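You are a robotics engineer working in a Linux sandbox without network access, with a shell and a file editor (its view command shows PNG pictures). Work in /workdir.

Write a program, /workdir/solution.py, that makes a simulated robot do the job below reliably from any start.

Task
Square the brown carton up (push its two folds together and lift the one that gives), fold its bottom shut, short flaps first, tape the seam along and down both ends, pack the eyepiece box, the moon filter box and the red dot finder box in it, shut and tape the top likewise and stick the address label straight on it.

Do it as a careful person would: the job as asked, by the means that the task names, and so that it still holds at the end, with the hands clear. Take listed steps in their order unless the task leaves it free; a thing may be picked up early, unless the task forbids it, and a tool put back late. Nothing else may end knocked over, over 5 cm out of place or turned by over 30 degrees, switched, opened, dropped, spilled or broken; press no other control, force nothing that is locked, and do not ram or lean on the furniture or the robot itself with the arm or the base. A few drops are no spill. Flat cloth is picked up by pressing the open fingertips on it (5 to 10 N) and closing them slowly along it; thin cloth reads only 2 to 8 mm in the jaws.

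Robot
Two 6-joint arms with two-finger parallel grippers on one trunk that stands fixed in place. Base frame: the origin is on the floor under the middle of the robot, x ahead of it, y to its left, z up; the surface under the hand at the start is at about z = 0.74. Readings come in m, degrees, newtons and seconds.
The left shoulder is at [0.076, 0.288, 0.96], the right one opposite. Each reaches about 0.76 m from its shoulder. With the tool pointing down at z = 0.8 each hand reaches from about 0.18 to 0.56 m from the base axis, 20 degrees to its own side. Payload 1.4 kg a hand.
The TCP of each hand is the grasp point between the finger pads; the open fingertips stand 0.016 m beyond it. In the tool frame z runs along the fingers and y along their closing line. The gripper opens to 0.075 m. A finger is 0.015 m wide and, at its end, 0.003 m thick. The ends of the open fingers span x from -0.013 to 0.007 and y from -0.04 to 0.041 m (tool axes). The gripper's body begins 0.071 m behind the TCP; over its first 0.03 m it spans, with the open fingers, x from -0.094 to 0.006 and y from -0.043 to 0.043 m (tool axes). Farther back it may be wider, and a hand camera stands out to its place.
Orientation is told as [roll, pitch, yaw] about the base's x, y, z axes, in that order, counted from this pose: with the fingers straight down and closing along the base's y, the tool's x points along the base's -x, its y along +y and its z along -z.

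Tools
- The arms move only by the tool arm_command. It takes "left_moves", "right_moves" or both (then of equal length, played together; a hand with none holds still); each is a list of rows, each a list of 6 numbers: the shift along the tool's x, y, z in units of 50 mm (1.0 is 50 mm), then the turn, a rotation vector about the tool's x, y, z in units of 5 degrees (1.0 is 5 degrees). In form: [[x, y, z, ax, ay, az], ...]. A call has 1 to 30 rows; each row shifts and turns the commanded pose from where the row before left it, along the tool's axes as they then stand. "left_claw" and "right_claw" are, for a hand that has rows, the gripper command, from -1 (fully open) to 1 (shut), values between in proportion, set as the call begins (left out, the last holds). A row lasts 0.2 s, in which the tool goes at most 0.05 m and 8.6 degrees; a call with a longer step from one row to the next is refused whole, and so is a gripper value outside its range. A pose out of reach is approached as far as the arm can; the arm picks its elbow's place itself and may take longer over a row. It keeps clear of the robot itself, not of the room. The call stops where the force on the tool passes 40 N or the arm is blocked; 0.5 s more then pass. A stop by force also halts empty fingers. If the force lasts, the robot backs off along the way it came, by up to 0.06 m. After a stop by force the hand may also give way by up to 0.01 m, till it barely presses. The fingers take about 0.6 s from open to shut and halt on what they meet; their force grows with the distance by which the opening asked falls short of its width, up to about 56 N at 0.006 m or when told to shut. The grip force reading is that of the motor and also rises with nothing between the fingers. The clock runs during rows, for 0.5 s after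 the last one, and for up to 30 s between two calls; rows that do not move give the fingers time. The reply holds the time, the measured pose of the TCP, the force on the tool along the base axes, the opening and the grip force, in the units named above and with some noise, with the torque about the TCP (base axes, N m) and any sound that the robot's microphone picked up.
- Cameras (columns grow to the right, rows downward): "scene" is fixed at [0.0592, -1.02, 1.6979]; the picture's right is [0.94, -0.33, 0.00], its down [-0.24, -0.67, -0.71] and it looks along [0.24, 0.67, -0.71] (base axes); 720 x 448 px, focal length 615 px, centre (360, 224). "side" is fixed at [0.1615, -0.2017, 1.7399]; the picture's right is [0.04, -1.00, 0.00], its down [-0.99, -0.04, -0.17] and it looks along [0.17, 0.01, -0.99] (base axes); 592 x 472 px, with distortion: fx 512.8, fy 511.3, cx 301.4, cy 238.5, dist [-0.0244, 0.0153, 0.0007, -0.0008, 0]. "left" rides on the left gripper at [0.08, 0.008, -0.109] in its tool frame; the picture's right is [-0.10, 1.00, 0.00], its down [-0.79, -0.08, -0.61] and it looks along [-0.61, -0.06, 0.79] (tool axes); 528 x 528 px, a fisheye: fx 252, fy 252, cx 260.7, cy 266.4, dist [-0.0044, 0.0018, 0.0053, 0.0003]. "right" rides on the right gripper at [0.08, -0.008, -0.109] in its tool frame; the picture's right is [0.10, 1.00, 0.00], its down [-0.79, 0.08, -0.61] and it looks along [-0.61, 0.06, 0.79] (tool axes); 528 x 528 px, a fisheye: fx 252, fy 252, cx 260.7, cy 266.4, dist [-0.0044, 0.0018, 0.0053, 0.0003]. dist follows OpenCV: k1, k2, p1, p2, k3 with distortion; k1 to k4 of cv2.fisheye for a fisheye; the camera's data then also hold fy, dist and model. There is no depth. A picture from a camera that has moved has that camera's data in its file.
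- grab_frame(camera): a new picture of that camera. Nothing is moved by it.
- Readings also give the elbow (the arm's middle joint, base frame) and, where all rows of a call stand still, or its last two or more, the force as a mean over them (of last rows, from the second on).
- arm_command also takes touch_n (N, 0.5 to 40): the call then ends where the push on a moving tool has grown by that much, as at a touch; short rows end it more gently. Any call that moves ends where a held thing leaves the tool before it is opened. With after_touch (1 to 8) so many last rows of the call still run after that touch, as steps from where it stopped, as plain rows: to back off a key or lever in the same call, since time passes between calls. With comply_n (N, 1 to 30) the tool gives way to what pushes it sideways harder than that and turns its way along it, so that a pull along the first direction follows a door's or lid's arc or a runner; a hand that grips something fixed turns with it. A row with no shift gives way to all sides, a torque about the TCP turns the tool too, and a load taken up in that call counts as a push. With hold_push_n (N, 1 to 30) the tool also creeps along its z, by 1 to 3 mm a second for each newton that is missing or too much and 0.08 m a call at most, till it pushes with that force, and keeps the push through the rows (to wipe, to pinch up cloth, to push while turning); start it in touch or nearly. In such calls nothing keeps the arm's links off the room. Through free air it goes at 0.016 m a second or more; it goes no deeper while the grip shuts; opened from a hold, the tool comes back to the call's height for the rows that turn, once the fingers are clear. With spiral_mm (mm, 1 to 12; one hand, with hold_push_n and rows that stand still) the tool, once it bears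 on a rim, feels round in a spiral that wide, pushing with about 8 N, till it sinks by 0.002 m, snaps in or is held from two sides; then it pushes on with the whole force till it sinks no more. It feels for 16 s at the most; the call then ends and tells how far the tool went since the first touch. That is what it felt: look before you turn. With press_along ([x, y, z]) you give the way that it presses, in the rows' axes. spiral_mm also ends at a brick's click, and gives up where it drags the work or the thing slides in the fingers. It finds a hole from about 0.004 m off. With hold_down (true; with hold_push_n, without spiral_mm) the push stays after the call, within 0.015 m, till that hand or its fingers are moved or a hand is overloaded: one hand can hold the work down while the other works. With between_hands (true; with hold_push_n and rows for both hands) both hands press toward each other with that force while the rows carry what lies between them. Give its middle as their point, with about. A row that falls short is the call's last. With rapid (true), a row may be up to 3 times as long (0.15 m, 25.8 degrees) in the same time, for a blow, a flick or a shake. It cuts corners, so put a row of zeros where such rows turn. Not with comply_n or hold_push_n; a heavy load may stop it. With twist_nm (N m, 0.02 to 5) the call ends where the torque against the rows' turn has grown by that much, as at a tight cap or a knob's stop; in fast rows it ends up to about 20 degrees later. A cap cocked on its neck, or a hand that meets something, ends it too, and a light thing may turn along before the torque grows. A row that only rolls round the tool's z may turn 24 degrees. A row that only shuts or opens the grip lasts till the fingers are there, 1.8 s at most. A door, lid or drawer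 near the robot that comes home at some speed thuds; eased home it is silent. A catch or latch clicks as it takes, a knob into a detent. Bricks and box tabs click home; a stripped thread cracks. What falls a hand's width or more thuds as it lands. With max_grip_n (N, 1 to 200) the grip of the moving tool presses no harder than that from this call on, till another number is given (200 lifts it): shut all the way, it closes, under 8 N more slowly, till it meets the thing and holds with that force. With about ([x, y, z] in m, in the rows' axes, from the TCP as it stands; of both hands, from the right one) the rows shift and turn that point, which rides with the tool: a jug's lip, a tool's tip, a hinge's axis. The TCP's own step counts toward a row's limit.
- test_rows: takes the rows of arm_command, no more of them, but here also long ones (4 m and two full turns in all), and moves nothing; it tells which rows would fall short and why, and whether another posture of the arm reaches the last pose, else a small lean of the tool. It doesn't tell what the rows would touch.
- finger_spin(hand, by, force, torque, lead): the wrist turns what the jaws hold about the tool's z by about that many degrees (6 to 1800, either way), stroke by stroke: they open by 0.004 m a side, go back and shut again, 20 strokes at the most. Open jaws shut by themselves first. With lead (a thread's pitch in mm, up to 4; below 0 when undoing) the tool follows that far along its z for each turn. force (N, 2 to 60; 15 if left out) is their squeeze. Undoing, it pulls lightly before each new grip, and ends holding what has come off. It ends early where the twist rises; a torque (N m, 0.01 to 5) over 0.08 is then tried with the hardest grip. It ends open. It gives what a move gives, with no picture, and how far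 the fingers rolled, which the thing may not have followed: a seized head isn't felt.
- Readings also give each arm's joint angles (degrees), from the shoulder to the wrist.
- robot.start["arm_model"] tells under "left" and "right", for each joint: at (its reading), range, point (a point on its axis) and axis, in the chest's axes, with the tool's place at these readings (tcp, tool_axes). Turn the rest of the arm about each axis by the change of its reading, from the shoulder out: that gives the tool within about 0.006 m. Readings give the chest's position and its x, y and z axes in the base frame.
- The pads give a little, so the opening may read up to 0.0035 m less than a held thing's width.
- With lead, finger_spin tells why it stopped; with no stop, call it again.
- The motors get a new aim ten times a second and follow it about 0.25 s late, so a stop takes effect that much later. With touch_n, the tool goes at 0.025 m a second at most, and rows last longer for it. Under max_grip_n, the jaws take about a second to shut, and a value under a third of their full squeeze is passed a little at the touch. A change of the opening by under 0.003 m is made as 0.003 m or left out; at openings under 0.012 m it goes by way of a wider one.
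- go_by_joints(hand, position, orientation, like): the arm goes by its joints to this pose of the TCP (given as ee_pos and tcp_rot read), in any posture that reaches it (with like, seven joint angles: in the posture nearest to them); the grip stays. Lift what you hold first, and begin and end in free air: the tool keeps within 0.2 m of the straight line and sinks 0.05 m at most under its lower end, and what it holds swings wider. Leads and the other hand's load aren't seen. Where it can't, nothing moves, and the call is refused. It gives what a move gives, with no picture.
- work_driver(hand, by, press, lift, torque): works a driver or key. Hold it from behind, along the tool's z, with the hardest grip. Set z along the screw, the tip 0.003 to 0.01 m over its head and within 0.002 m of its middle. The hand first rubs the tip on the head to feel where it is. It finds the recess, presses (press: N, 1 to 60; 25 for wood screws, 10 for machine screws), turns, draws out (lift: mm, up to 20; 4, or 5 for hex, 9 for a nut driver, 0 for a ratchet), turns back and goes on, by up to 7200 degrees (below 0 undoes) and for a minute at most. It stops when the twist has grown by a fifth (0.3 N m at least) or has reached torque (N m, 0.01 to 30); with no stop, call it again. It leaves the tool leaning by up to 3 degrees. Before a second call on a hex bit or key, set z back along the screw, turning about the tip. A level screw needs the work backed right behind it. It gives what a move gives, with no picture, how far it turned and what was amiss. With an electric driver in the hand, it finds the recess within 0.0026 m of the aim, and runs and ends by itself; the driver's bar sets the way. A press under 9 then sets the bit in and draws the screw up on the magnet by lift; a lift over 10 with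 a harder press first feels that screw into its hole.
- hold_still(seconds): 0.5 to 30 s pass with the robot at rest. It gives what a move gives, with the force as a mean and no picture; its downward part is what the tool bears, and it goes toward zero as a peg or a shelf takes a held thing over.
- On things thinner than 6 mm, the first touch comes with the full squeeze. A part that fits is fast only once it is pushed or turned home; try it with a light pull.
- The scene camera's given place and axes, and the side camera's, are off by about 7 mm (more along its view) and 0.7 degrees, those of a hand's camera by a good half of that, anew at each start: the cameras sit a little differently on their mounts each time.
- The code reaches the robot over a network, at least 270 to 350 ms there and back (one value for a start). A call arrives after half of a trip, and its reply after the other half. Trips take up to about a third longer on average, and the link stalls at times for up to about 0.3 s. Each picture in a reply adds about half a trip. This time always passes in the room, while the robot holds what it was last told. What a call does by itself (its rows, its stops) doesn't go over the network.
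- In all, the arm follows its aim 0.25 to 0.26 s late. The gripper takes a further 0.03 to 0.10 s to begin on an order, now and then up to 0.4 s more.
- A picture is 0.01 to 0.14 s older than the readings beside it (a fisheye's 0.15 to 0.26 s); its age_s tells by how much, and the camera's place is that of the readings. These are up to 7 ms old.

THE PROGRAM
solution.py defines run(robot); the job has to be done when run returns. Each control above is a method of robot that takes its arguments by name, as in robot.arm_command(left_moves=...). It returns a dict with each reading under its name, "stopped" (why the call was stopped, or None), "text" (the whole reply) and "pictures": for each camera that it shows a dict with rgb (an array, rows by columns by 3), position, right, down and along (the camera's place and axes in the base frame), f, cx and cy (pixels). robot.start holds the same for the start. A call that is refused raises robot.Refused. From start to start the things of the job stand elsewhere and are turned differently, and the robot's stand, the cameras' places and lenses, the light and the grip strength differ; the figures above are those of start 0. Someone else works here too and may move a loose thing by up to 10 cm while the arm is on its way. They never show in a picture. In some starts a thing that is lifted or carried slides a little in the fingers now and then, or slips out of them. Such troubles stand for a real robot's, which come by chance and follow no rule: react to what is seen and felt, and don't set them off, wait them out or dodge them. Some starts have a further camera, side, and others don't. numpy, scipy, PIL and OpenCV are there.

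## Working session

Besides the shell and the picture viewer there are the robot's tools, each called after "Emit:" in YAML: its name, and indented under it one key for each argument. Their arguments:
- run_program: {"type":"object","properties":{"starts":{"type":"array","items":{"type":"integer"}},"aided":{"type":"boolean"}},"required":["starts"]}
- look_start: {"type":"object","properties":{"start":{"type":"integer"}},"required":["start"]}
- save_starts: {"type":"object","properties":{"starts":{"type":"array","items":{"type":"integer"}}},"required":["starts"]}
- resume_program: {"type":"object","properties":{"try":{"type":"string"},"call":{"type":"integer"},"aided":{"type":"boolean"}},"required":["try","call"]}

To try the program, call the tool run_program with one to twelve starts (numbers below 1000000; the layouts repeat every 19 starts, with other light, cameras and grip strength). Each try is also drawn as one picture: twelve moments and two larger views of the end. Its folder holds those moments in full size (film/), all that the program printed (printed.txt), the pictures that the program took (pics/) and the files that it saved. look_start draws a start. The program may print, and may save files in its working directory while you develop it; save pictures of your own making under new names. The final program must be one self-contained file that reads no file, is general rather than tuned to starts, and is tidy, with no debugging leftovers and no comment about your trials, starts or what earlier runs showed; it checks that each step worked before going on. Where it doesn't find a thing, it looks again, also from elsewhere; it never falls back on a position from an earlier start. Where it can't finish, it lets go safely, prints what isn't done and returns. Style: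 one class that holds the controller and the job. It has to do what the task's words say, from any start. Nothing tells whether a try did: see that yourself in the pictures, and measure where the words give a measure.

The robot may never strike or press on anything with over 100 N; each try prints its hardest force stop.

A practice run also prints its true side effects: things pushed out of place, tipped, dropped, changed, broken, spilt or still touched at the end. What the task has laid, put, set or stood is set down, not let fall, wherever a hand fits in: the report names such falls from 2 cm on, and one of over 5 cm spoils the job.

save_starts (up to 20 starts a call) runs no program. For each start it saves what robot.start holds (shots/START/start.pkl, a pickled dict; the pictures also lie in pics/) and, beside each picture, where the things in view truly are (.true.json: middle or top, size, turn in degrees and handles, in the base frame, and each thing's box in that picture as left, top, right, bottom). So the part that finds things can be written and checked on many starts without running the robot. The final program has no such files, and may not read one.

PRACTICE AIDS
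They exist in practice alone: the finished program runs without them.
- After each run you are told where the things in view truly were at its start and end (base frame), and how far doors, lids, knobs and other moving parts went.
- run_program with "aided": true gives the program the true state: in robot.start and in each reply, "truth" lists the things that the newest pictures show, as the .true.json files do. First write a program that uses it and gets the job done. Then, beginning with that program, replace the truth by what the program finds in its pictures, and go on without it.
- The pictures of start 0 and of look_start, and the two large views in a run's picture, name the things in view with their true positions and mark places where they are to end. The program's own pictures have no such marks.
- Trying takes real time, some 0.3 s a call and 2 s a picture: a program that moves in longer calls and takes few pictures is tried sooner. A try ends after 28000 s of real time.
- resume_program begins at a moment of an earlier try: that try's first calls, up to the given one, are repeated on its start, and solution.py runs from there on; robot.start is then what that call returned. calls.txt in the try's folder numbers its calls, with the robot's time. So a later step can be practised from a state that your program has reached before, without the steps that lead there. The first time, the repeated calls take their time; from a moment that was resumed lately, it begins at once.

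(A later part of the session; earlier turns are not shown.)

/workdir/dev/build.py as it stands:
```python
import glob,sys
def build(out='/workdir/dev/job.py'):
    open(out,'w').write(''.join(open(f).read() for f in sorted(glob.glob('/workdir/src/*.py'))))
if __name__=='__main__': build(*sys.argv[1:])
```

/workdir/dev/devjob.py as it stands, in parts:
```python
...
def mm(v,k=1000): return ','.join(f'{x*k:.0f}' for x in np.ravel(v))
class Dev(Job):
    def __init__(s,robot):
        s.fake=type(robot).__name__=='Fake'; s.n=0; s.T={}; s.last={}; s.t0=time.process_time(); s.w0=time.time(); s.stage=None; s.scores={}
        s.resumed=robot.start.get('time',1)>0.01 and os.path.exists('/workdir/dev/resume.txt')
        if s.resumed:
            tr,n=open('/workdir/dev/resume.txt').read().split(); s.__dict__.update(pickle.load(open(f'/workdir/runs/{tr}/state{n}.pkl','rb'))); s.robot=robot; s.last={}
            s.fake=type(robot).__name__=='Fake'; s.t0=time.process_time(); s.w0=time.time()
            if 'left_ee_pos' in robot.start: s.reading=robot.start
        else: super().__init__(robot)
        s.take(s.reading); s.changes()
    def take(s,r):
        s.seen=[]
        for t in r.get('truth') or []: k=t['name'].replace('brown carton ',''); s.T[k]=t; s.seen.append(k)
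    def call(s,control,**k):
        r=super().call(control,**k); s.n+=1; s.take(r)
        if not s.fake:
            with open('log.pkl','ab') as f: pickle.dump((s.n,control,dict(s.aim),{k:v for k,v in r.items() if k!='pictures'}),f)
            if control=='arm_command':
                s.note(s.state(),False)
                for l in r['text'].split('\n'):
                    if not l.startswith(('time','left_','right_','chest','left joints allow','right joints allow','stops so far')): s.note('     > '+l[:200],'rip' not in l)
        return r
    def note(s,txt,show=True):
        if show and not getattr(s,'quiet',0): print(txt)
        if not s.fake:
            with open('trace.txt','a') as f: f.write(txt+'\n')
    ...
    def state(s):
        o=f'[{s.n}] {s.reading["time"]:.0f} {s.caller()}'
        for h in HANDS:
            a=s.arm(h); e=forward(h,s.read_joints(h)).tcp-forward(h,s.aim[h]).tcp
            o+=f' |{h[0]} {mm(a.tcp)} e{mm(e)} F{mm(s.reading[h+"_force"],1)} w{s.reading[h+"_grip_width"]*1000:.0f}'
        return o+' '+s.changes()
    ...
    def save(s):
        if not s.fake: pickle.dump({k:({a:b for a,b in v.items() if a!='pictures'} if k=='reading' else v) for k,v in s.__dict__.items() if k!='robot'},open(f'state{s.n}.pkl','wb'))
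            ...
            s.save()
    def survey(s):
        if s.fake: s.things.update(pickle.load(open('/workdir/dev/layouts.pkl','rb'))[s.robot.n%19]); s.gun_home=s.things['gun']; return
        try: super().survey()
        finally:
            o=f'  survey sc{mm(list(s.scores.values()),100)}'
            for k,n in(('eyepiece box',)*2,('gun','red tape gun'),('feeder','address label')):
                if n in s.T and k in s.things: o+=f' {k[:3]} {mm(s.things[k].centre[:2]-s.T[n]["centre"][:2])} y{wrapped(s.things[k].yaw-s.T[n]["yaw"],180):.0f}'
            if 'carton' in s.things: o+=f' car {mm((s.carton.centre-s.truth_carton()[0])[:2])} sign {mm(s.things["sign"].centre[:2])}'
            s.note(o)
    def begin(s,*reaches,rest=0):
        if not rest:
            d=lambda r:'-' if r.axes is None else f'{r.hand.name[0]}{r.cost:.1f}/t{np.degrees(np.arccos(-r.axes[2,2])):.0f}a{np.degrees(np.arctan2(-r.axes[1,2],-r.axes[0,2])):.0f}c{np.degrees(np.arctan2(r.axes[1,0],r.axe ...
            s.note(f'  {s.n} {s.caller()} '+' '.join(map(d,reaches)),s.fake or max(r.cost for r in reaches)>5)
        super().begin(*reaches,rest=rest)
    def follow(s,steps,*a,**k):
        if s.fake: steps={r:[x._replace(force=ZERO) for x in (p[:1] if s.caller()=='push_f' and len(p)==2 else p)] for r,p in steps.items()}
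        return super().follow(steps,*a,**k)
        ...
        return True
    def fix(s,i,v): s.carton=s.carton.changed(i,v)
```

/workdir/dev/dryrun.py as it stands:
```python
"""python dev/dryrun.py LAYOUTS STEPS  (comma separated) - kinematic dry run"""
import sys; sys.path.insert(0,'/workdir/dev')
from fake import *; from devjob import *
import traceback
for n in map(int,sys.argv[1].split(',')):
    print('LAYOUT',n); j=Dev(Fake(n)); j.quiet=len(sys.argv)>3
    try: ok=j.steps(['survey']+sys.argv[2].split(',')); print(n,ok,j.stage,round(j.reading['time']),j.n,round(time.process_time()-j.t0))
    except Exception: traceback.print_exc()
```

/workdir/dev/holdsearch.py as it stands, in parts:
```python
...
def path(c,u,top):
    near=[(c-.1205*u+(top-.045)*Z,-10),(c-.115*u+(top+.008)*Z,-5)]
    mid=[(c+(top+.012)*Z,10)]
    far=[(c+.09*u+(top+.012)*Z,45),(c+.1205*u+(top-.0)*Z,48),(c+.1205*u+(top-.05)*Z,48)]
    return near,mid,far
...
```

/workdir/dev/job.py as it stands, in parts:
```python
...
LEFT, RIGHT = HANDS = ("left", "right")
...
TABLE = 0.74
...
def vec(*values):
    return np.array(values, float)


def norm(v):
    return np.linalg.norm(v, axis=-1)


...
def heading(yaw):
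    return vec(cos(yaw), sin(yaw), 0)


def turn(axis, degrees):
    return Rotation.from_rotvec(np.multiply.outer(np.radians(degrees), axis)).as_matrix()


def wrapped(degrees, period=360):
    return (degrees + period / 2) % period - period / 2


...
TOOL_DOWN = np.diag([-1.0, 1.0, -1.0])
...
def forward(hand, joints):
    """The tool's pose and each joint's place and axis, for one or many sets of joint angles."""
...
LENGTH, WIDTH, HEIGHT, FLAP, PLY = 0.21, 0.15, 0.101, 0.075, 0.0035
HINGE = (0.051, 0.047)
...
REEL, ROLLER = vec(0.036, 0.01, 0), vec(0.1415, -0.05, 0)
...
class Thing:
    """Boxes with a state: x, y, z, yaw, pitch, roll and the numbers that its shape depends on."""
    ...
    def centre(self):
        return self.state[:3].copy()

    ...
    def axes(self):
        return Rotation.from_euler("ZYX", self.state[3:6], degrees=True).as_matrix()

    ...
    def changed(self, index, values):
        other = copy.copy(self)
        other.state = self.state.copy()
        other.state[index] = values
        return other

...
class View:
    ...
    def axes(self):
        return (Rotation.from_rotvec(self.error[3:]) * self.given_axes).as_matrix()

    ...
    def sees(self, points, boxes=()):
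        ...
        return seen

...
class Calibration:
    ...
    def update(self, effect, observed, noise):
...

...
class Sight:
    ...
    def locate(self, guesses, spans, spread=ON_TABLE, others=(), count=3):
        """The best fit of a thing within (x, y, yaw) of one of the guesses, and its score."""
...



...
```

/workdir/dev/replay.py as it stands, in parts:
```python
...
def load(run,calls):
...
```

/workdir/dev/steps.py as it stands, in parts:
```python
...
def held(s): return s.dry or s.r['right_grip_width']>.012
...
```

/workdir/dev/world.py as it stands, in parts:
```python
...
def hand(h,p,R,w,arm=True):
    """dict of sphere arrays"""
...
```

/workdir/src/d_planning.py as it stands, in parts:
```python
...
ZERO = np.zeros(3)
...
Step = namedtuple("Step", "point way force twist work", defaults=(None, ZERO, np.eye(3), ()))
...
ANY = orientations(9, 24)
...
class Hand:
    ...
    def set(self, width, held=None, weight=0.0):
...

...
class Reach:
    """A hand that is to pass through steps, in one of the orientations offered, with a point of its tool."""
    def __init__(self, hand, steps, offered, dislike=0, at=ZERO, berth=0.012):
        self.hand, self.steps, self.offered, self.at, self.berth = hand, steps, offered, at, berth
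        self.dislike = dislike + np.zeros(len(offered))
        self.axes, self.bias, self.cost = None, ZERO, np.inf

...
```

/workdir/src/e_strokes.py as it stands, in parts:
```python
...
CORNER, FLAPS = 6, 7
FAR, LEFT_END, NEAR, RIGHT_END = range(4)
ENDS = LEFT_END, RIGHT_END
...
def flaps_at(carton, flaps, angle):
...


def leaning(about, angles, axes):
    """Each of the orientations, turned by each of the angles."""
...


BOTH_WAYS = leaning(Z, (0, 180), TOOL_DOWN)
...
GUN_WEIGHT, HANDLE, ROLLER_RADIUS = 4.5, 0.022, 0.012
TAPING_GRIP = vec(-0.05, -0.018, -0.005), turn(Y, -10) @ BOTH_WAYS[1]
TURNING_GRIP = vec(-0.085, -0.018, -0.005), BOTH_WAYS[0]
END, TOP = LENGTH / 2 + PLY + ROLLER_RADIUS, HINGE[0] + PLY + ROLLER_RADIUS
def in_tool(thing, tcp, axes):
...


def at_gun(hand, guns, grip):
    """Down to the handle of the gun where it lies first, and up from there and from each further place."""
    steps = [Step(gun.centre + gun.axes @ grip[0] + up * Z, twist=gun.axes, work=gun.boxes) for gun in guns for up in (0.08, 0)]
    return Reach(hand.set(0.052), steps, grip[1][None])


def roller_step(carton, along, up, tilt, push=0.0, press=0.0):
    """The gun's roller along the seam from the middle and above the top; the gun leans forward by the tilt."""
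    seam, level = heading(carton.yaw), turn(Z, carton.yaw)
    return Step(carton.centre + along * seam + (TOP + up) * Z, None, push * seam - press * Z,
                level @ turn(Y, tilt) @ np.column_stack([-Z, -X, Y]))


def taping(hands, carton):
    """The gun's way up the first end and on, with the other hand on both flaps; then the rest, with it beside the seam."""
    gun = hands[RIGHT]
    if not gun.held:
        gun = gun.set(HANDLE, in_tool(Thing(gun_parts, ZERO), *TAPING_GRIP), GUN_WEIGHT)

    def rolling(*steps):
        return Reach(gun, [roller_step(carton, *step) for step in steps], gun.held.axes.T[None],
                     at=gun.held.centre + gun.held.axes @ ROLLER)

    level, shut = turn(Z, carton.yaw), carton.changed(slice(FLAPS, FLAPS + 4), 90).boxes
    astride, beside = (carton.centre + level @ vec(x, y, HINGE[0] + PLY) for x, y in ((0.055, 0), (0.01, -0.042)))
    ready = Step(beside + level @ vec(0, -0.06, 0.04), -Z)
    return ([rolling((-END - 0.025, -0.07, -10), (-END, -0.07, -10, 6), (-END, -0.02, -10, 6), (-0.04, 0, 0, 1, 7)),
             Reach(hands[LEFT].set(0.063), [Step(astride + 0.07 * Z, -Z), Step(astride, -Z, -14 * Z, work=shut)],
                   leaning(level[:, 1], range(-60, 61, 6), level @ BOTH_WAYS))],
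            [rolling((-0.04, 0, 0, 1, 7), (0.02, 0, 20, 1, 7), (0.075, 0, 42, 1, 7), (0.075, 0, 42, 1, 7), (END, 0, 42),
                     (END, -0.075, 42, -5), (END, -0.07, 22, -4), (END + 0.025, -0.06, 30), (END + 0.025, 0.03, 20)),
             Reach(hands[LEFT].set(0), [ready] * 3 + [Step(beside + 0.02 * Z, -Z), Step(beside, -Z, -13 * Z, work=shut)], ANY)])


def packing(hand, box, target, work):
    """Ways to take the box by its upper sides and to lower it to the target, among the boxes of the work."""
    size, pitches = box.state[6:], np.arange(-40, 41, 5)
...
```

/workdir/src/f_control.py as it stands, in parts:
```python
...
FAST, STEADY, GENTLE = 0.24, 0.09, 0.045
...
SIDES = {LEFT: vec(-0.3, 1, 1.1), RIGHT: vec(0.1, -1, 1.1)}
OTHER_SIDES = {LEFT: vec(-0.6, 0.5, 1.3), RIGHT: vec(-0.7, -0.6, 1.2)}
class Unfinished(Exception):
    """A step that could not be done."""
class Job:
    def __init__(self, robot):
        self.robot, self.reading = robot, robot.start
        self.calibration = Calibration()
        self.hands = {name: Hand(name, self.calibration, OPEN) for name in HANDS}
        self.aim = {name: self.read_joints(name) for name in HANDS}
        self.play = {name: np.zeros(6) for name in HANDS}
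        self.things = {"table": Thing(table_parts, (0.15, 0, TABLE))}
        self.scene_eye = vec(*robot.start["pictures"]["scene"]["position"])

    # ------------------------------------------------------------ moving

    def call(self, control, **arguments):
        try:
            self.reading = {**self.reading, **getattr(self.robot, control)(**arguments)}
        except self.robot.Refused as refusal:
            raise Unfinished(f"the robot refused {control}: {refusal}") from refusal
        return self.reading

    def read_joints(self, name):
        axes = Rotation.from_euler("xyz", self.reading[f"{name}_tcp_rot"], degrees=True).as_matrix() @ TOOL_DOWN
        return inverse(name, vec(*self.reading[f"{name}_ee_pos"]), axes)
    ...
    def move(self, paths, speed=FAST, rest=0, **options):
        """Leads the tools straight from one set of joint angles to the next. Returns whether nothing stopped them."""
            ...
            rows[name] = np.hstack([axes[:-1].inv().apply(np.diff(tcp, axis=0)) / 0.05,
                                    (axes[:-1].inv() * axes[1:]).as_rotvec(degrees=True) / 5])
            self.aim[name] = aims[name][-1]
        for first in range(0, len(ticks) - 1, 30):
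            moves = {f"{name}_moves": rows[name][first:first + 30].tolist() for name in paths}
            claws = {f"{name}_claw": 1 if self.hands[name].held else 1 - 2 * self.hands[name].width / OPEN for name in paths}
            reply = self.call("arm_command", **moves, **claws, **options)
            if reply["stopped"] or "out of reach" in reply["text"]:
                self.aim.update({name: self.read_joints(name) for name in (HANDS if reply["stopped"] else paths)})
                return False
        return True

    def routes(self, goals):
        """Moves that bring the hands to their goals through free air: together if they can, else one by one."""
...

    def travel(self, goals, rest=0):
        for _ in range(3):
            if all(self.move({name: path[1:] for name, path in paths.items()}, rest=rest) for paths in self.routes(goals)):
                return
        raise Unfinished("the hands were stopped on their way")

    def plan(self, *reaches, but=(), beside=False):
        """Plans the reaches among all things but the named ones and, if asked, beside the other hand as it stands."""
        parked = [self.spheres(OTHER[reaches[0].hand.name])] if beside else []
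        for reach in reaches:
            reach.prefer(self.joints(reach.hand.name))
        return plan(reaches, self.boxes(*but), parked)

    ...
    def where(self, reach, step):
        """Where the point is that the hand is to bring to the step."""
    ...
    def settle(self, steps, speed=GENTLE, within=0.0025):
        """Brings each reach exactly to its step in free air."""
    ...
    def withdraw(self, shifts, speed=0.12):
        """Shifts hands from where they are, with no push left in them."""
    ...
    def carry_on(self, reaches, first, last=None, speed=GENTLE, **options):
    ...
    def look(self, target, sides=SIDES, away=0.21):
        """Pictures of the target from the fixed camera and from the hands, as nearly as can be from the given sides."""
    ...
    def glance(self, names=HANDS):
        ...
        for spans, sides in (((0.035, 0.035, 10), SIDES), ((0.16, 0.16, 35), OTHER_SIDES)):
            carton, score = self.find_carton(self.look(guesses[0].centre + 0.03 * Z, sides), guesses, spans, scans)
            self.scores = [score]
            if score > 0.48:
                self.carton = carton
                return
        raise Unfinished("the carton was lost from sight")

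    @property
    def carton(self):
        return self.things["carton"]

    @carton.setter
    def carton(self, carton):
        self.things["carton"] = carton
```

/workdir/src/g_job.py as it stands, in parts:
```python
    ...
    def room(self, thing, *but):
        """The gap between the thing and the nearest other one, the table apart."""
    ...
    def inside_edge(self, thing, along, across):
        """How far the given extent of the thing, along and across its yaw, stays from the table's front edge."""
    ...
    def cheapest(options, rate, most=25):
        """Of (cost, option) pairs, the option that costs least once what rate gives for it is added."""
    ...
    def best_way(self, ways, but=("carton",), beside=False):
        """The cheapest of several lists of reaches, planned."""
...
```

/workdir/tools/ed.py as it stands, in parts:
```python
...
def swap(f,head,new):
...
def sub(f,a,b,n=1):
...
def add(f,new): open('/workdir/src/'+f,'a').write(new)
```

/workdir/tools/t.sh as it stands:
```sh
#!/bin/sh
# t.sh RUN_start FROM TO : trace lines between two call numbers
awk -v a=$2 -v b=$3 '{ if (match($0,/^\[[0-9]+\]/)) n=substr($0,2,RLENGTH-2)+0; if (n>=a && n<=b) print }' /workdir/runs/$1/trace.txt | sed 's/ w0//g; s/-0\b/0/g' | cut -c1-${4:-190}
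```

```bash
cd /workdir; python - <<'E'
import pickle,sys
def recs(p):
    f=open(p,'rb')
    while 1:
        try: yield pickle.load(f)
        except EOFError: return
R=list(recs('runs/044_start4/log.pkl'))
R=R[0] if len(R)==1 else R
def find(x):
    if isinstance(x,dict) and 'text' in x: return x
    if isinstance(x,(tuple,list)):
        for y in x:
            r=find(y)
            if r: return r
T={}
for x in R:
    r=find(x)
    if r:
        if 'heard' in r: print(repr(r['heard']),end=' ')
        for t in r.get('truth') or []: T[t['name']]=t
print()
for k,t in T.items():
    if 'carton' not in k: print(k,{a:b for a,b in t.items() if a not in('name','box')})
import numpy as np
sys.path.insert(0,'dev')
from job import *
L=pickle.load(open('/workdir/dev/layouts.pkl','rb'))
for n in range(19): print(n,{k[:4]:np.round(t.state[[0,1,3]],2).tolist() for k,t in L[n].items() if k in('gun','sign','feeder','board','table')})
E
```

```text
'rip' 'rip' 'rip' 'rip' 'rip' 'rip, rip' 'rip' 'rip' 'rip' 'snap, rip' 'rip, rip' 'snap' 
eyepiece box {'centre': [0.439, 0.325, 0.771], 'size': [0.044, 0.075, 0.044], 'yaw': -99.0, 'tilt': 0, 'foot_top_z': [0.749, 0.793]}
moon filter box {'centre': [0.428, 0.256, 0.761], 'size': [0.045, 0.05, 0.025], 'yaw': -99.0, 'tilt': 0, 'foot_top_z': [0.749, 0.774]}
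red dot finder box {'centre': [0.417, 0.187, 0.769], 'size': [0.04, 0.1, 0.04], 'yaw': -99.0, 'tilt': 0, 'foot_top_z': [0.749, 0.789]}
address label {'centre': [0.564, 0.16, 0.815], 'size': [0.076, 0.114, 0.0], 'yaw': -90.0, 'tilt': 0, 'foot_top_z': [0.814, 0.816]}
red tape gun {'centre': [0.442, -0.169, 1.151], 'size': [0.307, 0.125, 0.058], 'yaw': -76.0, 'tilt': 87, 'foot_top_z': [0.992, 1.31], 'handles': [[0.428, -0.149, 1.243]]}
yellow lead {'centre': [0.613, -0.598, 0.743], 'corners': [[0.544, -0.576, 0.742], [0.54, -0.617, 0.742], [0.704, -0.63, 0.747], [0.704, -0.566, 0.747]], 'top_z': 0.747}
red lead {'centre': [0.613, -0.723, 0.743], 'corners': [[0.547, -0.697, 0.742], [0.543, -0.745, 0.742], [0.704, -0.755, 0.747], [0.704, -0.691, 0.747]], 'top_z': 0.747}
yellow plug {'centre': [0.728, -0.566, 0.747], 'size': [0.016, 0.014, 0.051], 'yaw': -90.0, 'tilt': 90, 'foot_top_z': [0.74, 0.754]}
goods board {'centre': [0.428, 0.256, 0.744], 'size': [0.19, 0.12, 0.009], 'yaw': -99.0, 'tilt': 0, 'foot_top_z': [0.74, 0.749]}
0 {'boar': [0.35, 0.06, -128.0], 'feed': [0.52, 0.11, -92.0], 'sign': [0.61, -0.26, 0.0], 'gun': [0.4, -0.5, -3.5], 'tabl': [0.22, 0.0, 0.0]}
1 {'boar': [0.45, 0.08, 121.0], 'feed': [0.63, 0.13, -101.0], 'sign': [0.7, -0.17, 0.0], 'gun': [0.53, -0.51, -6.28], 'tabl': [0.32, 0.0, 0.0]}
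2 {'boar': [0.36, 0.18, 168.0], 'feed': [0.54, 0.25, -101.0], 'sign': [0.59, -0.1, 0.0], 'gun': [0.39, -0.43, -5.0], 'tabl': [0.2, 0.0, 0.0]}
3 {'boar': [0.32, 0.18, 93.0], 'feed': [0.51, 0.21, -90.0], 'sign': [0.61, -0.1, 0.0], 'gun': [0.41, -0.39, -0.79], 'tabl': [0.22, 0.0, 0.0]}
4 {'boar': [0.43, 0.26, -99.0], 'feed': [0.56, 0.16, -90.0], 'sign': [0.65, -0.14, 0.0], 'gun': [0.46, -0.44, 0.0], 'tabl': [0.26, 0.0, 0.0]}
5 {'boar': [0.42, 0.18, 122.0], 'feed': [0.59, 0.12, -75.0], 'sign': [0.66, -0.2, 0.0], 'gun': [0.46, -0.5, 6.0], 'tabl': [0.27, 0.0, 0.0]}
6 {'boar': [0.32, 0.09, 167.0], 'feed': [0.51, 0.11, -90.0], 'sign': [0.59, -0.19, 0.0], 'gun': [0.41, -0.49, -0.15], 'tabl': [0.21, 0.0, 0.0]}
7 {'boar': [0.45, 0.23, -101.0], 'feed': [0.61, 0.14, -60.0], 'sign': [0.76, -0.16, 0.0], 'gun': [0.56, -0.51, -1.0], 'tabl': [0.37, 0.0, 0.0]}
8 {'boar': [0.36, 0.21, -180.0], 'feed': [0.56, 0.11, -90.0], 'sign': [0.64, -0.19, 0.0], 'gun': [0.46, -0.49, -5.91], 'tabl': [0.26, 0.0, 0.0]}
9 {'boar': [0.4, 0.18, -53.0], 'feed': [0.6, 0.12, -103.0], 'sign': [0.64, -0.17, 0.0], 'gun': [0.44, -0.47, -3.0], 'tabl': [0.26, 0.0, 0.0]}
10 {'boar': [0.36, 0.1, -86.0], 'feed': [0.56, 0.11, -90.0], 'sign': [0.66, -0.18, 0.0], 'gun': [0.47, -0.48, -5.69], 'tabl': [0.27, 0.0, 0.0]}
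11 {'boar': [0.43, 0.2, 156.0], 'feed': [0.61, 0.18, -111.0], 'sign': [0.7, -0.12, 0.0], 'gun': [0.51, -0.44, 0.0], 'tabl': [0.31, 0.0, 0.0]}
12 {'feed': [0.59, 0.25, -96.0], 'boar': [0.44, 0.22, -84.0], 'sign': [0.65, -0.08, 0.0], 'gun': [0.45, -0.41, -4.31], 'tabl': [0.27, 0.0, 0.0]}
13 {'boar': [0.39, 0.21, -148.0], 'feed': [0.56, 0.11, -90.0], 'sign': [0.65, -0.18, 0.0], 'gun': [0.46, -0.49, 0.06], 'tabl': [0.27, 0.0, 0.0]}
14 {'boar': [0.31, 0.16, 178.0], 'feed': [0.46, 0.16, -90.0], 'sign': [0.54, -0.14, 0.0], 'gun': [0.36, -0.43, -6.11], 'tabl': [0.16, 0.0, 0.0]}
15 {'boar': [0.3, 0.06, 77.0], 'feed': [0.46, 0.14, -77.0], 'sign': [0.55, -0.2, 0.0], 'gun': [0.36, -0.5, 7.0], 'tabl': [0.17, 0.0, 0.0]}
16 {'boar': [0.41, 0.3, -100.0], 'feed': [0.57, 0.2, -81.0], 'sign': [0.65, -0.12, 0.0], 'gun': [0.46, -0.42, -6.94], 'tabl': [0.26, 0.0, 0.0]}
17 {'boar': [0.33, 0.11, -153.0], 'feed': [0.51, 0.11, -90.0], 'sign': [0.61, -0.18, 0.0], 'gun': [0.41, -0.49, 0.07], 'tabl': [0.22, 0.0, 0.0]}
18 {'boar': [0.33, 0.21, 39.0], 'feed': [0.49, 0.21, -94.0], 'sign': [0.59, -0.15, 0.0], 'gun': [0.39, -0.48, 1.0], 'tabl': [0.2, 0.0, 0.0]}
```

```bash
cd /workdir; grep -h "     > " runs/05*/trace.txt runs/04*/printed.txt | sed 's/[0-9.]\+/N/g' | sort | uniq -c | sort -rn | head -20
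```

```text
     16      > heard: rip
      3      > heard: snap
      2      > stopped in row N (left hand): the force on the tool passed its limit at N N (the readings are from after the stop); the commanded pose is now the measured one
      2      > heard: rip, rip
      1      > stopped in row N (right hand): the arm was blocked; the commanded pose is now the measured one
      1      > stopped in row N (left hand): the arm was blocked (hand on something outside); the commanded pose is now the measured one
      1      > right hand out of reach, approached as far as the arm can: row N (row N: the arm would meet the other arm; short by N m and N degrees)
      1      > heard: snap, rip
```

```bash
cd /workdir; python - <<'E'
import sys; sys.path.insert(0,'tools')
from ed import *
sub('d_planning.py',"self.axes, self.bias, self.cost = None, ZERO, np.inf","self.axes, self.bias, self.cost = offered[0] if len(offered) == 1 else None, ZERO, np.inf")
swap('e_strokes.py','def at_gun','''
def at_gun(hand, guns, grip):
    """Down to the handle of the gun in each of these places."""
    steps = [Step(gun.centre + gun.axes @ grip[0] + up * Z, twist=gun.axes, work=gun.boxes) for gun in guns for up in (0.06, 0)]
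    return Reach(hand.set(0.056), steps, grip[1][None], berth=0.008)


def placing(hand, thing, hover):
    """Down with the held thing to where the given one is."""
    steps = [Step(thing.centre + up * Z, twist=thing.axes) for up in (hover, 0.012, 0)]
    return Reach(hand, steps, hand.held.axes.T[None], at=hand.held.centre)
''')
swap('e_strokes.py','def taping','''
def taping(hands, carton):
    """The gun's way up the first end and on, with the other hand on both flaps; then the rest, with it beside the seam."""
    def rolling(*steps):
        return Reach(gun, [roller_step(carton, *step) for step in steps], gun.held.axes.T[None],
                     at=gun.held.centre + gun.held.axes @ ROLLER)

    def holding(along, across, force):
        point = carton.centre + level @ vec(along, across, HINGE[0] + PLY)
        return [Step(point + 0.07 * Z, -Z), Step(point + 0.005 * Z, -Z, -0.4 * force * Z), Step(point, -Z, -force * Z, work=shut)]

    gun, level = hands[RIGHT], turn(Z, carton.yaw)
    if not gun.held:
        gun = gun.set(HANDLE, in_tool(Thing(gun_parts, ZERO), *TAPING_GRIP), GUN_WEIGHT)
    shut, ready = carton.changed(slice(FLAPS, FLAPS + 4), 90).boxes, holding(0.01, -0.1, 0)[0]
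    return ([rolling((-END - 0.025, -0.07, -10), (-END, -0.07, -10, 7), (-END, -0.036, -10, 7, -2), (-END, -0.014, -10, 7, -2),
                     (0.005 - END, -0.002, -10, 5, 1), (0.015 - END, 0, -10, 2, 5), (-0.05, 0, -4, 1, 7)),
             Reach(hands[LEFT].set(0.063), holding(0.055, 0, 15), leaning(level[:, 1], range(-60, 61, 6), level @ BOTH_WAYS))],
            [rolling((-0.05, 0, -4, 1, 7), (0, 0, 15, 1, 7), (0.04, 0, 30, 1, 7), (0.075, 0, 42, 1, 7), (END - 0.015, 0, 42, 0, 4.5),
                     (END + 0.004, -0.012, 42), (END, -0.02, 42, -5), (END, -0.075, 42, -5, 2), (END, -0.07, 32, -4),
                     (END, -0.065, 22, -4), (END + 0.025, -0.06, 30), (END + 0.025, 0.04, 20)),
             Reach(hands[LEFT].set(0), [ready] * 3 + holding(0.01, -0.042, 13), ANY)])
''')
sub('f_control.py','''        self.things = {"table": Thing(table_parts, (0.15, 0, TABLE))}
''','''        self.things = {"table": Thing(table_parts, (0.15, 0, TABLE))}
        self.sounds, self.astray = "", set()
''')
swap('f_control.py','def call','''
    def call(self, control, **arguments):
        try:
            reply = getattr(self.robot, control)(**arguments)
        except self.robot.Refused as refusal:
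            raise Unfinished(f"the robot refused {control}: {refusal}") from refusal
        self.reading, self.sounds = {**self.reading, **reply}, self.sounds + reply.get("heard", "")
        return reply
''')
sub('f_control.py','''                self.aim.update({name: self.read_joints(name) for name in (HANDS if reply["stopped"] else paths)})
''','''                self.aim.update({name: self.read_joints(name) for name in (HANDS if reply["stopped"] else paths)})
                self.astray = set() if reply["stopped"] else self.astray | set(paths)
''')
swap('f_control.py','def travel','''
    def travel(self, goals, rest=0):
        for _ in range(3):
            if all(self.move({name: path[1:] for name, path in paths.items()}, rest=rest) for paths in self.routes(goals)):
                for name in self.astray & set(goals):  # After a row that fell short the commanded pose is known only roughly.
                    self.astray.remove(name)
                    aim = forward(name, self.aim[name])
                    angles = Rotation.from_matrix(aim.axes @ TOOL_DOWN).as_euler("xyz", degrees=True)
                    self.call("go_by_joints", hand=name, position=aim.tcp.tolist(), orientation=angles.tolist())
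                return
        raise Unfinished("the hands were stopped on their way")
''')
sub('f_control.py','''    @property
    def carton(self):''','''    def find(self, name, hand):
        """Finds a loose thing anew: near where it was, or else anywhere around."""
        thing, others = self.things[name], self.boxes(name, "table")
        for sides, spans in (({hand: SIDES[hand]}, (0.02, 0.02, 10)), (OTHER_SIDES, (0.12, 0.12, 90))):
            found, score = self.look(thing.centre, sides, 0.17).locate([thing], spans, others=others)
            self.scores = [score]
            if score > 0.45:
                self.things[name] = found
                return
        raise Unfinished(f"the {name} was lost from sight")

    def stayed(self, name, hand):
        """Whether a thing is still where it was, as the hand above it sees."""
        thing = self.things[name]
        found, score = self.glance([hand]).locate([thing], (0.007, 0.007, 0), others=self.boxes(name, "table"), count=1)
        self.scores = [score]
        return score > 0.45 and norm(found.centre - thing.centre) < 0.007

    @property
    def carton(self):''')
add('g_job.py','''
    # ------------------------------------------------------------ taking things and putting them down

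    def take(self, name, hand, ways, width, weight):
        """Finds a thing, takes it in the best of the ways that there are for it, and lifts it."""
        for _ in range(5):
            self.find(name, hand)
            reach, = self.best_way([[way] for way in ways(self.things[name])], [name], beside=True)
            above, around = reach.steps[:2]
            self.begin(reach)
            self.settle({reach: above})
            if not self.stayed(name, hand):
                continue
            self.follow({reach: [around._replace(point=around.point + 0.012 * Z)]}, STEADY)
            self.settle({reach: around})
            arm = self.arm(hand)
            if abs(self.grip(reach.hand.set(width, in_tool(self.things[name], arm.tcp, arm.axes), weight)) - width) < 0.007:
                self.follow({reach: [above]}, 0.06)
                if self.holds(hand):
                    del self.things[name]
                    return reach
            self.grip(reach.hand)
            self.follow({reach: [above]}, STEADY)
        raise Unfinished(f"the {name} could not be picked up")

    def holds(self, hand):
        return self.reading[f"{hand}_grip_width"] > self.hands[hand].width - 0.008

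    def put(self, name, hand, target, hover, opening):
        """Sets the held thing down at the target and lets go."""
        holding = self.hands[hand]
        reach = placing(holding, target, hover)
        self.begin(reach)
        self.settle({reach: reach.steps[0]})
        self.carry_on([reach], 1, 2, STEADY)
        self.hands[hand] = holding.set(holding.width, holding.held)
        self.carry_on([reach], 2)
        self.grip(holding.set(opening))
        self.things[name] = target
        self.withdraw({hand: hover * Z})

    # ------------------------------------------------------------ taping

    def gun_rest(self):
        """A place near the gun's own where it lies turned so that it can be taken for taping."""
        home, options = self.gun_home, []
        for x, y, yaw in itertools.product(np.arange(-0.09, 0.03, 0.02), np.arange(-0.02, 0.09, 0.02), range(35, 76, 10)):
            gun = home.changed([0, 1, 3], (*(home.centre[:2] + (x, y)), yaw))
            if self.inside_edge(gun, 0, 0) > 0.06:
                options.append(((max(0.12 - self.room(gun, "gun"), 0) / 0.03) ** 2 + (np.hypot(x, y - 0.02) / 0.05) ** 2, gun))
        boxes = self.boxes("gun")
        return self.cheapest(options, lambda gun: sum(plan([at_gun(self.hands[RIGHT], [gun], grip)], boxes)
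                                                      for grip in (TURNING_GRIP, TAPING_GRIP)), 60)

    def move_gun(self, target):
        self.take("gun", RIGHT, lambda gun: [at_gun(self.hands[RIGHT], [gun, target], TURNING_GRIP)], HANDLE, GUN_WEIGHT)
        self.put("gun", RIGHT, target, 0.06, 0.056)

    def take_gun(self):
        if plan([at_gun(self.hands[RIGHT], [self.things["gun"]], TAPING_GRIP)], self.boxes("gun")) > 8:
            self.move_gun(self.gun_rest())
        self.take("gun", RIGHT, lambda gun: [at_gun(self.hands[RIGHT], [gun], TAPING_GRIP)], HANDLE, GUN_WEIGHT)

    def lay_tape(self):
        (gun, astride), (onward, beside) = stages = taping(self.hands, self.carton)
        for reaches in stages:
            self.plan(*reaches, but=["carton"])
        self.begin(gun, astride)
        self.settle({reach: reach.steps[0] for reach in (gun, astride)})
        self.carry_on([astride], 1, speed=0.06)
        self.carton, self.sounds = flaps_at(self.carton, range(4), 90), ""
        self.carry_on([gun], 1, 2, rest=3)
        self.carry_on([gun], 2, speed=0.05)
        self.follow({astride: astride.steps[::-1]}, 0.12)
        self.begin(beside)
        onward.bias = gun.bias
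        self.carry_on([onward], 1, 4, 0.07)
        self.settle({beside: beside.steps[3]}, STEADY, 0.005)
        self.carry_on([beside], 4, speed=STEADY)
        self.carry_on([onward], 4, 6, 0.035)
        for _ in range(3):
            if self.where(onward, onward.steps[5])[2] < onward.steps[5].point[2] + 0.006:
                break
            onward.bias = onward.bias + 0.007 * heading(self.carton.yaw)
            self.follow({onward: [onward.steps[4], onward.steps[5]]}, 0.035)
        self.carry_on([onward], 6, 8)
        self.carry_on([onward], 8, 10)
        self.carry_on([onward], 10, speed=STEADY)
        self.follow({beside: beside.steps[:1:-1]}, 0.12)
''')
sub('dev/devjob.py',"            if 'left_ee_pos' in robot.start: s.reading=robot.start\n","            if 'left_ee_pos' in robot.start: s.reading=robot.start\n            s.__dict__.setdefault('sounds',''); s.__dict__.setdefault('astray',set())\n")
sub('dev/devjob.py',"    def survey(s):",'''    def find(s,name,hand):
        if s.fake: s.look(s.things[name].centre,{hand:SIDES[hand]},.17); return
        try: super().find(name,hand)
        finally: s.cmp('find',name); s.save()
    def stayed(s,name,hand):
        if s.fake: return True
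        r=super().stayed(name,hand); s.cmp(f'stayed {r}',name); return r
    def cmp(s,what,name):
        t=s.things[name]; T=s.T.get({'gun':'red tape gun','feeder':'address label'}.get(name,name))
        s.note(f'  {what} {s.n} {name[:4]} sc{mm(s.scores,100)} at {mm(t.centre)} y{t.yaw:.0f}'+(f' err {mm(t.centre-T["centre"])} y{wrapped(t.yaw-T["yaw"],180):.1f}' if T else ''))
    def grip(s,hand,*a):
        r=super().grip(hand,*a)
        if s.fake and hand.held: s.reading[hand.name+'_grip_width']=r=hand.width
        return r
    def holds(s,hand): return s.fake or super().holds(hand)
    def survey(s):''')
E
python dev/build.py; time python dev/dryrun.py 4 square,stand_up,take_gun,lay_tape 2>&1 | tail -32
```

```text
LAYOUT 4
== 0 survey t=0 cpu=0 wall=0
  0 drag l0.9/t18a120c-164 r0.3/t9a90c150
  7 push_f l2.4/t30a80c170 r1.3/t6a-100c170
  19 overbe l0.3/t54a90c180 r0.4/t0a-180c-100
== 28 square t=54 cpu=11 wall=11
CRASH stand_up: NameError("cannot access free variable 'shut' where it is not associated with a value in enclosing scope") at holding:1080 < taping:1085 < <lambda>:1449 < cheapest:1417
4 False square 54 28 12
real	0m12.802s
user	0m12.667s
sys	0m0.168s
```

```bash
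cd /workdir; python - <<'E'
import sys; sys.path.insert(0,'tools')
from ed import *
sub('e_strokes.py','''    shut, ready = carton.changed(slice(FLAPS, FLAPS + 4), 90).boxes, holding(0.01, -0.1, 0)[0]
''','''    ready = holding(0.01, -0.1, 0)[0]
''')
sub('e_strokes.py','''    gun, level = hands[RIGHT], turn(Z, carton.yaw)
''','''    gun, level, shut = hands[RIGHT], turn(Z, carton.yaw), flaps_at(carton, range(4), 90).boxes
''')
sub('dev/devjob.py',"    def fix(s,i,v)","    def shut(s): s.carton=flaps_at(flaps_at(s.carton,ENDS,86),(FAR,NEAR),45)\n    def fix(s,i,v)")
E
python dev/build.py; time python dev/dryrun.py 4 square,stand_up,shut,take_gun,lay_tape 2>&1 | tail -32
```

```text
LAYOUT 4
== 0 survey t=0 cpu=0 wall=0
  0 drag l0.9/t18a120c-164 r0.3/t9a90c150
  7 push_f l2.4/t30a80c170 r1.3/t6a-100c170
  19 overbe l0.3/t54a90c180 r0.4/t0a-180c-100
== 28 square t=54 cpu=11 wall=11
  28 stand_ l4.5/t35a-0c-0 r0.2/t18a180c-104
== 45 stand_up t=82 cpu=14 wall=14
== 45 shut t=82 cpu=14 wall=14
CRASH take_gun: TypeError('Dev.take() takes 2 positional arguments but 6 were given') at move_gun:1634 < take_gun:1639 < steps:115
4 False shut 82 45 14
real	0m15.001s
user	0m14.776s
sys	0m0.184s
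```

```bash
cd /workdir; sed -i 's/def take(s,r)/def absorb(s,r)/; s/s\.take(s\.reading)/s.absorb(s.reading)/; s/s\.take(r)/s.absorb(r)/' dev/devjob.py; time python dev/dryrun.py 4 square,stand_up,shut,take_gun,lay_tape 2>&1 | tail -22
```

```text
LAYOUT 4
== 0 survey t=0 cpu=0 wall=0
  0 drag l0.9/t18a120c-164 r0.3/t9a90c150
  7 push_f l2.4/t30a80c170 r1.3/t6a-100c170
  19 overbe l0.3/t54a90c180 r0.4/t0a-180c-100
== 28 square t=54 cpu=11 wall=11
  28 stand_ l4.5/t35a-0c-0 r0.2/t18a180c-104
== 45 stand_up t=82 cpu=13 wall=14
== 45 shut t=82 cpu=13 wall=14
  48 take r1.4/t0a-180c180
  58 put rinf/t1a23c180
  69 take r2.1/t10a-180c-0
== 79 take_gun t=133 cpu=14 wall=14
  79 lay_ta r1.6/t11a-178c-1 l0.1/t30a125c125
  87 lay_ta l0.6/t72a81c136
== 96 lay_tape t=175 cpu=14 wall=14
4 True lay_tape 175 96 14
real	0m14.929s
user	0m14.737s
sys	0m0.152s
```

```bash
cd /workdir; echo "058_start4 168" > dev/resume.txt; cat > solution.py <<'E'
import sys; sys.path.insert(0,'/workdir/dev')
from devjob import *
def run(robot):
    j=Dev(robot); j.steps(['survey','square','stand_up','fold_short_flaps','fold_long_flaps','take_gun','lay_tape']); j.glance()
E
```

```text
(no output)
```

Emit:
resume_program:
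  try: "058_start4"
  call: 168
  aided: true

```text
start 4: the program ran to its end; ended at 412 s after 54 calls; force stops 0; side effects: parcel back bottom is still touched; parcel gun is still touched; picture: runs/059_start4/film.png
truly, at the start (base frame, m): brown carton middle [0.44, -0.12, 0.742], turned -90.0 degrees; eyepiece box middle [0.439, 0.325, 0.771], turned -99.0 degrees; brown carton inside top [0.395, -0.12, 0.818], turned -90.0 degrees; moon filter box middle [0.428, 0.256, 0.761], turned -99.0 degrees; red dot finder box middle [0.417, 0.187, 0.769], turned -99.0 degrees; address label middle [0.564, 0.16, 0.815], turned -90.0 degrees; brown carton left bottom flap middle [0.355, -0.09, 0.748], turned to 0.0 degrees (shut 90.0, open 0.0); brown carton front bottom flap middle [0.351, -0.12, 0.742], turned to 0.0 degrees (shut 90.0, open 0.0); goods board middle [0.428, 0.256, 0.744], turned -99.0 degrees; brown carton left wall middle [0.44, -0.09, 0.748], turned to 2.0 degrees (shut 90.0, open 0.0); brown carton back bottom flap middle [0.351, -0.27, 0.751], turned to 0.0 degrees (shut 90.0, open 0.0); brown carton right bottom flap middle [0.355, -0.3, 0.744], turned to -0.0 degrees (shut 90.0, open 0.0); brown carton back wall middle [0.44, -0.27, 0.751], turned to 178.0 degrees (shut 90.0, open 0.0); brown carton left top flap middle [0.525, -0.09, 0.748], turned to 0.0 degrees (shut 90.0, open 0.0); brown carton front top flap middle [0.529, -0.12, 0.742], turned to 0.0 degrees (shut 90.0, open 0.0); brown carton right wall middle [0.44, -0.3, 0.744], turned to 2.0 degrees (shut 90.0, open 0.0)
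truly, at the end (base frame, m): brown carton middle [0.355, -0.157, 0.866], turned -58.0 degrees; eyepiece box middle [0.439, 0.325, 0.771], turned -99.0 degrees; brown carton inside top [0.421, -0.117, 0.911], turned -58.0 degrees; moon filter box middle [0.428, 0.256, 0.761], turned -99.0 degrees; red dot finder box middle [0.417, 0.187, 0.769], turned -99.0 degrees; address label middle [0.564, 0.16, 0.815], turned -90.0 degrees; brown carton back bottom flap middle [0.456, -0.101, 0.918], turned to 89.1 degrees (shut 90.0, open 0.0); brown carton left bottom flap middle [0.385, -0.061, 0.913], turned to 89.9 degrees (shut 90.0, open 0.0); brown carton back wall middle [0.489, -0.081, 0.866], turned to 92.1 degrees (shut 90.0, open 0.0); red tape gun middle [0.342, 0.0, 1.069], turned -56.0 degrees; brown carton front bottom flap middle [0.388, -0.137, 0.917], turned to 90.2 degrees (shut 90.0, open 0.0); brown carton right bottom flap middle [0.459, -0.177, 0.913], turned to 89.9 degrees (shut 90.0, open 0.0); brown carton left wall middle [0.366, -0.028, 0.866], turned to 87.9 degrees (shut 90.0, open 0.0); brown carton right wall middle [0.478, -0.21, 0.866], turned to 87.9 degrees (shut 90.0, open 0.0); brown carton back top flap middle [0.487, -0.082, 0.778], turned to 3.2 degrees (shut 90.0, open 0.0); brown carton left top flap middle [0.366, -0.029, 0.781], turned to 1.1 degrees (shut 90.0, open 0.0)
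truly, parts that move: brown carton left bottom flap turns from 90 (shut) to 0 (open) degrees: 0 at the start, 0 to 144.9 on the way, 89.9 at the end; brown carton front bottom flap turns from 90 (shut) to 0 (open) degrees: 0 at the start, -2.6 to 90.3 on the way, 90.2 at the end; brown carton left wall turns from 90 (shut) to 0 (open) degrees: 2 at the start, 2 to 88.9 on the way, 87.9 at the end; brown carton back bottom flap turns from 90 (shut) to 0 (open) degrees: 0 at the start, -1.7 to 89.1 on the way, 89.1 at the end; brown carton right bottom flap turns from 90 (shut) to 0 (open) degrees: -0 at the start, -0 to 144.9 on the way, 89.9 at the end; brown carton back wall turns from 90 (shut) to 0 (open) degrees: 178 at the start, 91.1 to 178 on the way, 92.1 at the end; brown carton left top flap turns from 90 (shut) to 0 (open) degrees: 0 at the start, 0 to 1.2 on the way, 1.1 at the end; brown carton front top flap turns from 90 (shut) to 0 (open) degrees: 0 at the start, -2.7 to 5.3 on the way, 0.1 at the end
  find 171 gun sc70 at 457,-438,769 y0 err -3,1,0 y0.1
  stayed True 176 gun sc68 at 457,-438,769 y0 err -3,1,0 y0.1
  181 put rinf/t0a-24c180
  find 191 gun sc65 at 446,-432,769 y75 err -2,-1,0 y0.7
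  stayed True 195 gun sc63 at 446,-432,769 y75 err -2,-1,0 y0.7
== 199 take_gun t=369 cpu=1 wall=39
     > right hand out of reach, approached as far as the arm can: row 2 (row 2: the arm would meet the other arm; short by 0.005 m and 1.0 degrees)
     > right hand out of reach, approached as far as the arm can: row 1 (row 1: the arm would meet the other arm; short by 0.006 m and 1.0 degrees)
     > right hand out of reach, approached as far as the arm can: row 1 (row 1: the arm would meet the other arm; short by 0.006 m and 1.0 degrees)
     > right hand out of reach, approached as far as the arm can: row 1 (row 1: the arm would meet the other arm; short by 0.007 m and 0.0 degrees)
     > right hand out of reach, approached as far as the arm can: row 1 (row 1: the arm would meet the other arm; short by 0.008 m and 4.0 degrees)
     > right hand out of reach, approached as far as the arm can: row 1 (row 1: the arm would meet the other arm; short by 0.009 m and 1.0 degrees)
     > right hand out of reach, approached as far as the arm can: row 1 (row 1: the arm would meet the other arm; short by 0.017 m and 5.0 degrees)
     > left hand out of reach, approached as far as the arm can: row 1 (row 1: the arm would meet the other arm; short by 0.024 m and 4.0 degrees)
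== 219 lay_tape t=411 cpu=2 wall=87
```

```bash
cd /workdir; tools/t.sh 059_start4 168 230 170
```

```text
[169] 327 travel |l 423,15,1050 e3,-3,-2 F2,0,0 |r 438,-446,939 e-1,1,-3 F-2,2,0 w30 
  find 171 gun sc70 at 457,-438,769 y0 err -3,1,0 y0.1
  171 take r1.2/t0a-180c180
[172] 330 travel |l 423,15,1050 e3,-3,-2 F2,-2,0 |r 371,-458,824 e2,-1,5 F1,0,0 w56 
[173] 331 settle |l 423,15,1050 e3,-3,-2 F1,-2,1 |r 370,-458,823 e2,-1,4 F0,1,0 w56 
[174] 332 settle |l 423,15,1050 e3,-3,-2 F1,0,0 |r 371,-456,823 e-3,-1,1 F-2,2,0 w56 
  stayed True 176 gun sc68 at 457,-438,769 y0 err -3,1,0 y0.1
[177] 335 take |l 423,16,1050 e3,-3,-2 F2,-1,1 |r 372,-456,778 e0,-2,6 F-1,0,0 w56 
[178] 336 settle |l 423,16,1050 e3,-3,-2 F1,-2,1 |r 374,-455,766 e3,-1,5 F0,0,1 w56 
[179] 337 settle |l 422,16,1050 e3,-3,-2 F2,-1,1 |r 372,-456,763 e3,2,4 F0,0,0 w56 
[180] 339 grip |l 422,16,1050 e3,-3,-2 F1,0,0 |r 371,-456,763 e2,1,4 F0,0,1 w22 
[181] 341 take |l 422,16,1050 e3,-3,-2 F1,-1,1 |r 370,-455,822 e-18,6,-18 F0,0,-6 w22 G=458,-437,825,-1,2
  181 put rinf/t0a-24c180
[182] 344 travel |l 422,16,1050 e3,-3,-2 F2,0,0 |r 440,-526,825 e-5,-1,-8 F-2,1,-4 w22 G=447,-435,829,75,1
[183] 345 settle |l 422,16,1050 e3,-2,-2 F1,-1,-1 |r 440,-526,825 e-5,-1,-8 F-2,0,-4 w22 
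[184] 346 settle |l 422,16,1050 e3,-2,-2 F2,0,1 |r 442,-524,825 e-7,-3,-7 F-2,1,-4 w22 
[185] 347 put |l 422,16,1050 e3,-2,-2 F1,-1,0 |r 443,-522,773 e-2,-4,-6 F1,-1,-4 w22 G=449,-434,776,74,1
[186] 349 put |l 422,16,1050 e3,-2,-2 F0,-1,1 |r 442,-521,764 e3,-2,8 F0,-3,3 w22 G=449,-431,770,74,1
[187] 350 grip |l 422,16,1050 e3,-2,-2 F1,0,1 |r 441,-520,762 e2,-1,6 F0,-1,1 w56 
[188] 352 put |l 422,16,1050 e3,-2,-2 F0,1,1 |r 440,-520,818 e-4,1,-10 F3,-2,-1 w56 
[189] 354 travel |l 422,16,1050 e3,-2,-2 F0,0,0 |r 400,-456,933 e-1,2,-5 F3,-2,0 w56 
  find 191 gun sc65 at 446,-432,769 y75 err -2,-1,0 y0.7
  191 take r2.5/t10a-180c0
[192] 360 travel |l 422,17,1050 e3,-2,-2 F0,0,0 |r 449,-484,824 e-2,5,3 F-3,2,0 w56 
[193] 361 settle |l 422,17,1050 e3,-2,-2 F0,0,1 |r 450,-485,824 e-2,4,3 F-1,1,0 w56 
  stayed True 195 gun sc63 at 446,-432,769 y75 err -2,-1,0 y0.7
[196] 364 take |l 422,17,1050 e3,-2,-2 F0,-1,1 |r 449,-486,775 e2,-1,5 F0,-1,1 w56 
[197] 365 settle |l 422,17,1050 e3,-2,-2 F1,-1,0 |r 448,-485,763 e2,0,6 F2,0,0 w56 
[198] 367 grip |l 422,17,1050 e2,-2,-2 F0,0,0 |r 448,-485,763 e2,-1,5 F0,-1,3 w22 G=446,-430,769,74,0
[199] 369 take |l 422,17,1050 e2,-2,-2 F2,-1,1 |r 450,-484,819 e-8,-6,-27 F1,0,-5 w22 G=447,-432,824,74,1
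== 199 take_gun t=369 cpu=1 wall=39
  199 lay_ta r1.6/t10a179c0 l0.3/t30a122c122
[200] 374 travel |l 388,-71,1007 e0,2,2 F-2,3,-2 w63 |r 541,-301,1045 e3,-7,-36 F2,-1,-5 w22 G=543,-312,992,104,93
[201] 375 settle |l 388,-71,1007 e0,2,2 F-2,2,-2 w63 |r 541,-301,1045 e3,-7,-36 F2,0,-4 w22 
[202] 376 settle |l 388,-71,1009 e0,2,3 F-2,2,-2 w63 |r 535,-299,1045 e1,-6,-37 F2,-1,-4 w22 G=537,-310,991,105,93
[203] 380 lay_ta |l 386,-70,934 e35,-40,70 F0,0,17 w63 |r 535,-298,1044 e1,-6,-37 F3,-1,-4 w22 lB=90 fB=90 bB=88 rB=90
[204] 383 lay_ta |l 386,-70,934 e35,-40,70 F0,-1,18 w63 |r 514,-275,1046 e31,-46,-3 F6,-7,-4 w22 G=518,-289,995,104,93
     > heard: rip
[205] 388 lay_ta |l 386,-70,934 e35,-40,69 F1,1,15 w63 |r 464,-196,1118 e4,-2,20 F0,-2,4 w22 G=467,-211,1067,104,92
     > heard: rip, rip, rip
[206] 390 lay_ta |l 388,-71,1019 e2,4,4 F-3,3,-2 w63 |r 464,-196,1118 e4,-2,20 F0,-2,4 w22 
  206 lay_ta l0.2/t72a90c170
[207] 392 travel |l 502,-47,1004 e-1,-3,10 F0,0,1 |r 464,-196,1118 e4,-1,20 F1,0,4 w22 
[208] 397 lay_ta |l 502,-47,1003 e0,-2,9 F0,0,1 |r 323,36,1096 e2,-11,2 F-2,-2,2 w22 C=355,-157,866,-58,90 G=345,-7,1070,-56,92
     > heard: rip, rip, rip
[209] 399 settle |l 452,-75,995 e1,2,-8 F4,-1,0 |r 322,37,1096 e2,-11,2 F-1,-2,0 w22 bT=4
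[210] 400 settle |l 453,-77,1000 e-1,2,-12 F0,0,-1 |r 322,37,1096 e2,-11,2 F-1,-2,0 w22 
[211] 402 lay_ta |l 450,-74,926 e15,-18,80 F0,2,13 |r 322,37,1096 e2,-11,2 F0,-3,1 w22 
[212] 404 lay_ta |l 450,-74,926 e15,-18,81 F-1,1,13 |r 319,43,1094 e18,-38,-20 F0,-3,-1 w22 G=342,-1,1069,-56,92
     > right hand out of reach, approached as far as the arm can: row 2 (row 2: the arm would meet the other arm; short by 0.005 m and 1.0 degrees)
[213] 405 lay_ta |l 450,-74,926 e15,-18,81 F0,2,13 |r 319,43,1094 e22,-44,-20 F-1,-2,0 w22 
     > right hand out of reach, approached as far as the arm can: row 1 (row 1: the arm would meet the other arm; short by 0.006 m and 1.0 degrees)
[214] 406 lay_ta |l 450,-74,926 e15,-18,80 F-1,1,14 |r 319,43,1094 e26,-49,-19 F-1,-2,0 w22 
     > right hand out of reach, approached as far as the arm can: row 1 (row 1: the arm would meet the other arm; short by 0.006 m and 1.0 degrees)
[215] 407 lay_ta |l 450,-74,926 e15,-18,80 F-1,0,13 |r 319,43,1094 e29,-55,-19 F-1,-2,-2 w22 
     > right hand out of reach, approached as far as the arm can: row 1 (row 1: the arm would meet the other arm; short by 0.007 m and 0.0 degrees)
[216] 408 lay_ta |l 450,-74,926 e15,-18,80 F-1,1,13 |r 319,43,1094 e16,-20,78 F0,-3,0 w22 
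     > right hand out of reach, approached as far as the arm can: row 1 (row 1: the arm would meet the other arm; short by 0.008 m and 4.0 degrees)
[217] 409 lay_ta |l 450,-74,926 e15,-18,80 F-1,2,14 |r 319,43,1094 e-17,30,21 F-1,-3,-1 w22 
     > right hand out of reach, approached as far as the arm can: row 1 (row 1: the arm would meet the other arm; short by 0.009 m and 1.0 degrees)
[218] 410 lay_ta |l 450,-74,926 e15,-18,80 F0,2,13 |r 319,43,1094 e5,-8,-111 F0,-1,0 w22 
     > right hand out of reach, approached as far as the arm can: row 1 (row 1: the arm would meet the other arm; short by 0.017 m and 5.0 degrees)
[219] 411 lay_ta |l 450,-74,926 e-55,-29,-79 F-1,1,13 |r 319,44,1094 e0,0,0 F0,-2,-1 w22 
     > left hand out of reach, approached as far as the arm can: row 1 (row 1: the arm would meet the other arm; short by 0.024 m and 4.0 degrees)
== 219 lay_tape t=411 cpu=2 wall=87
```

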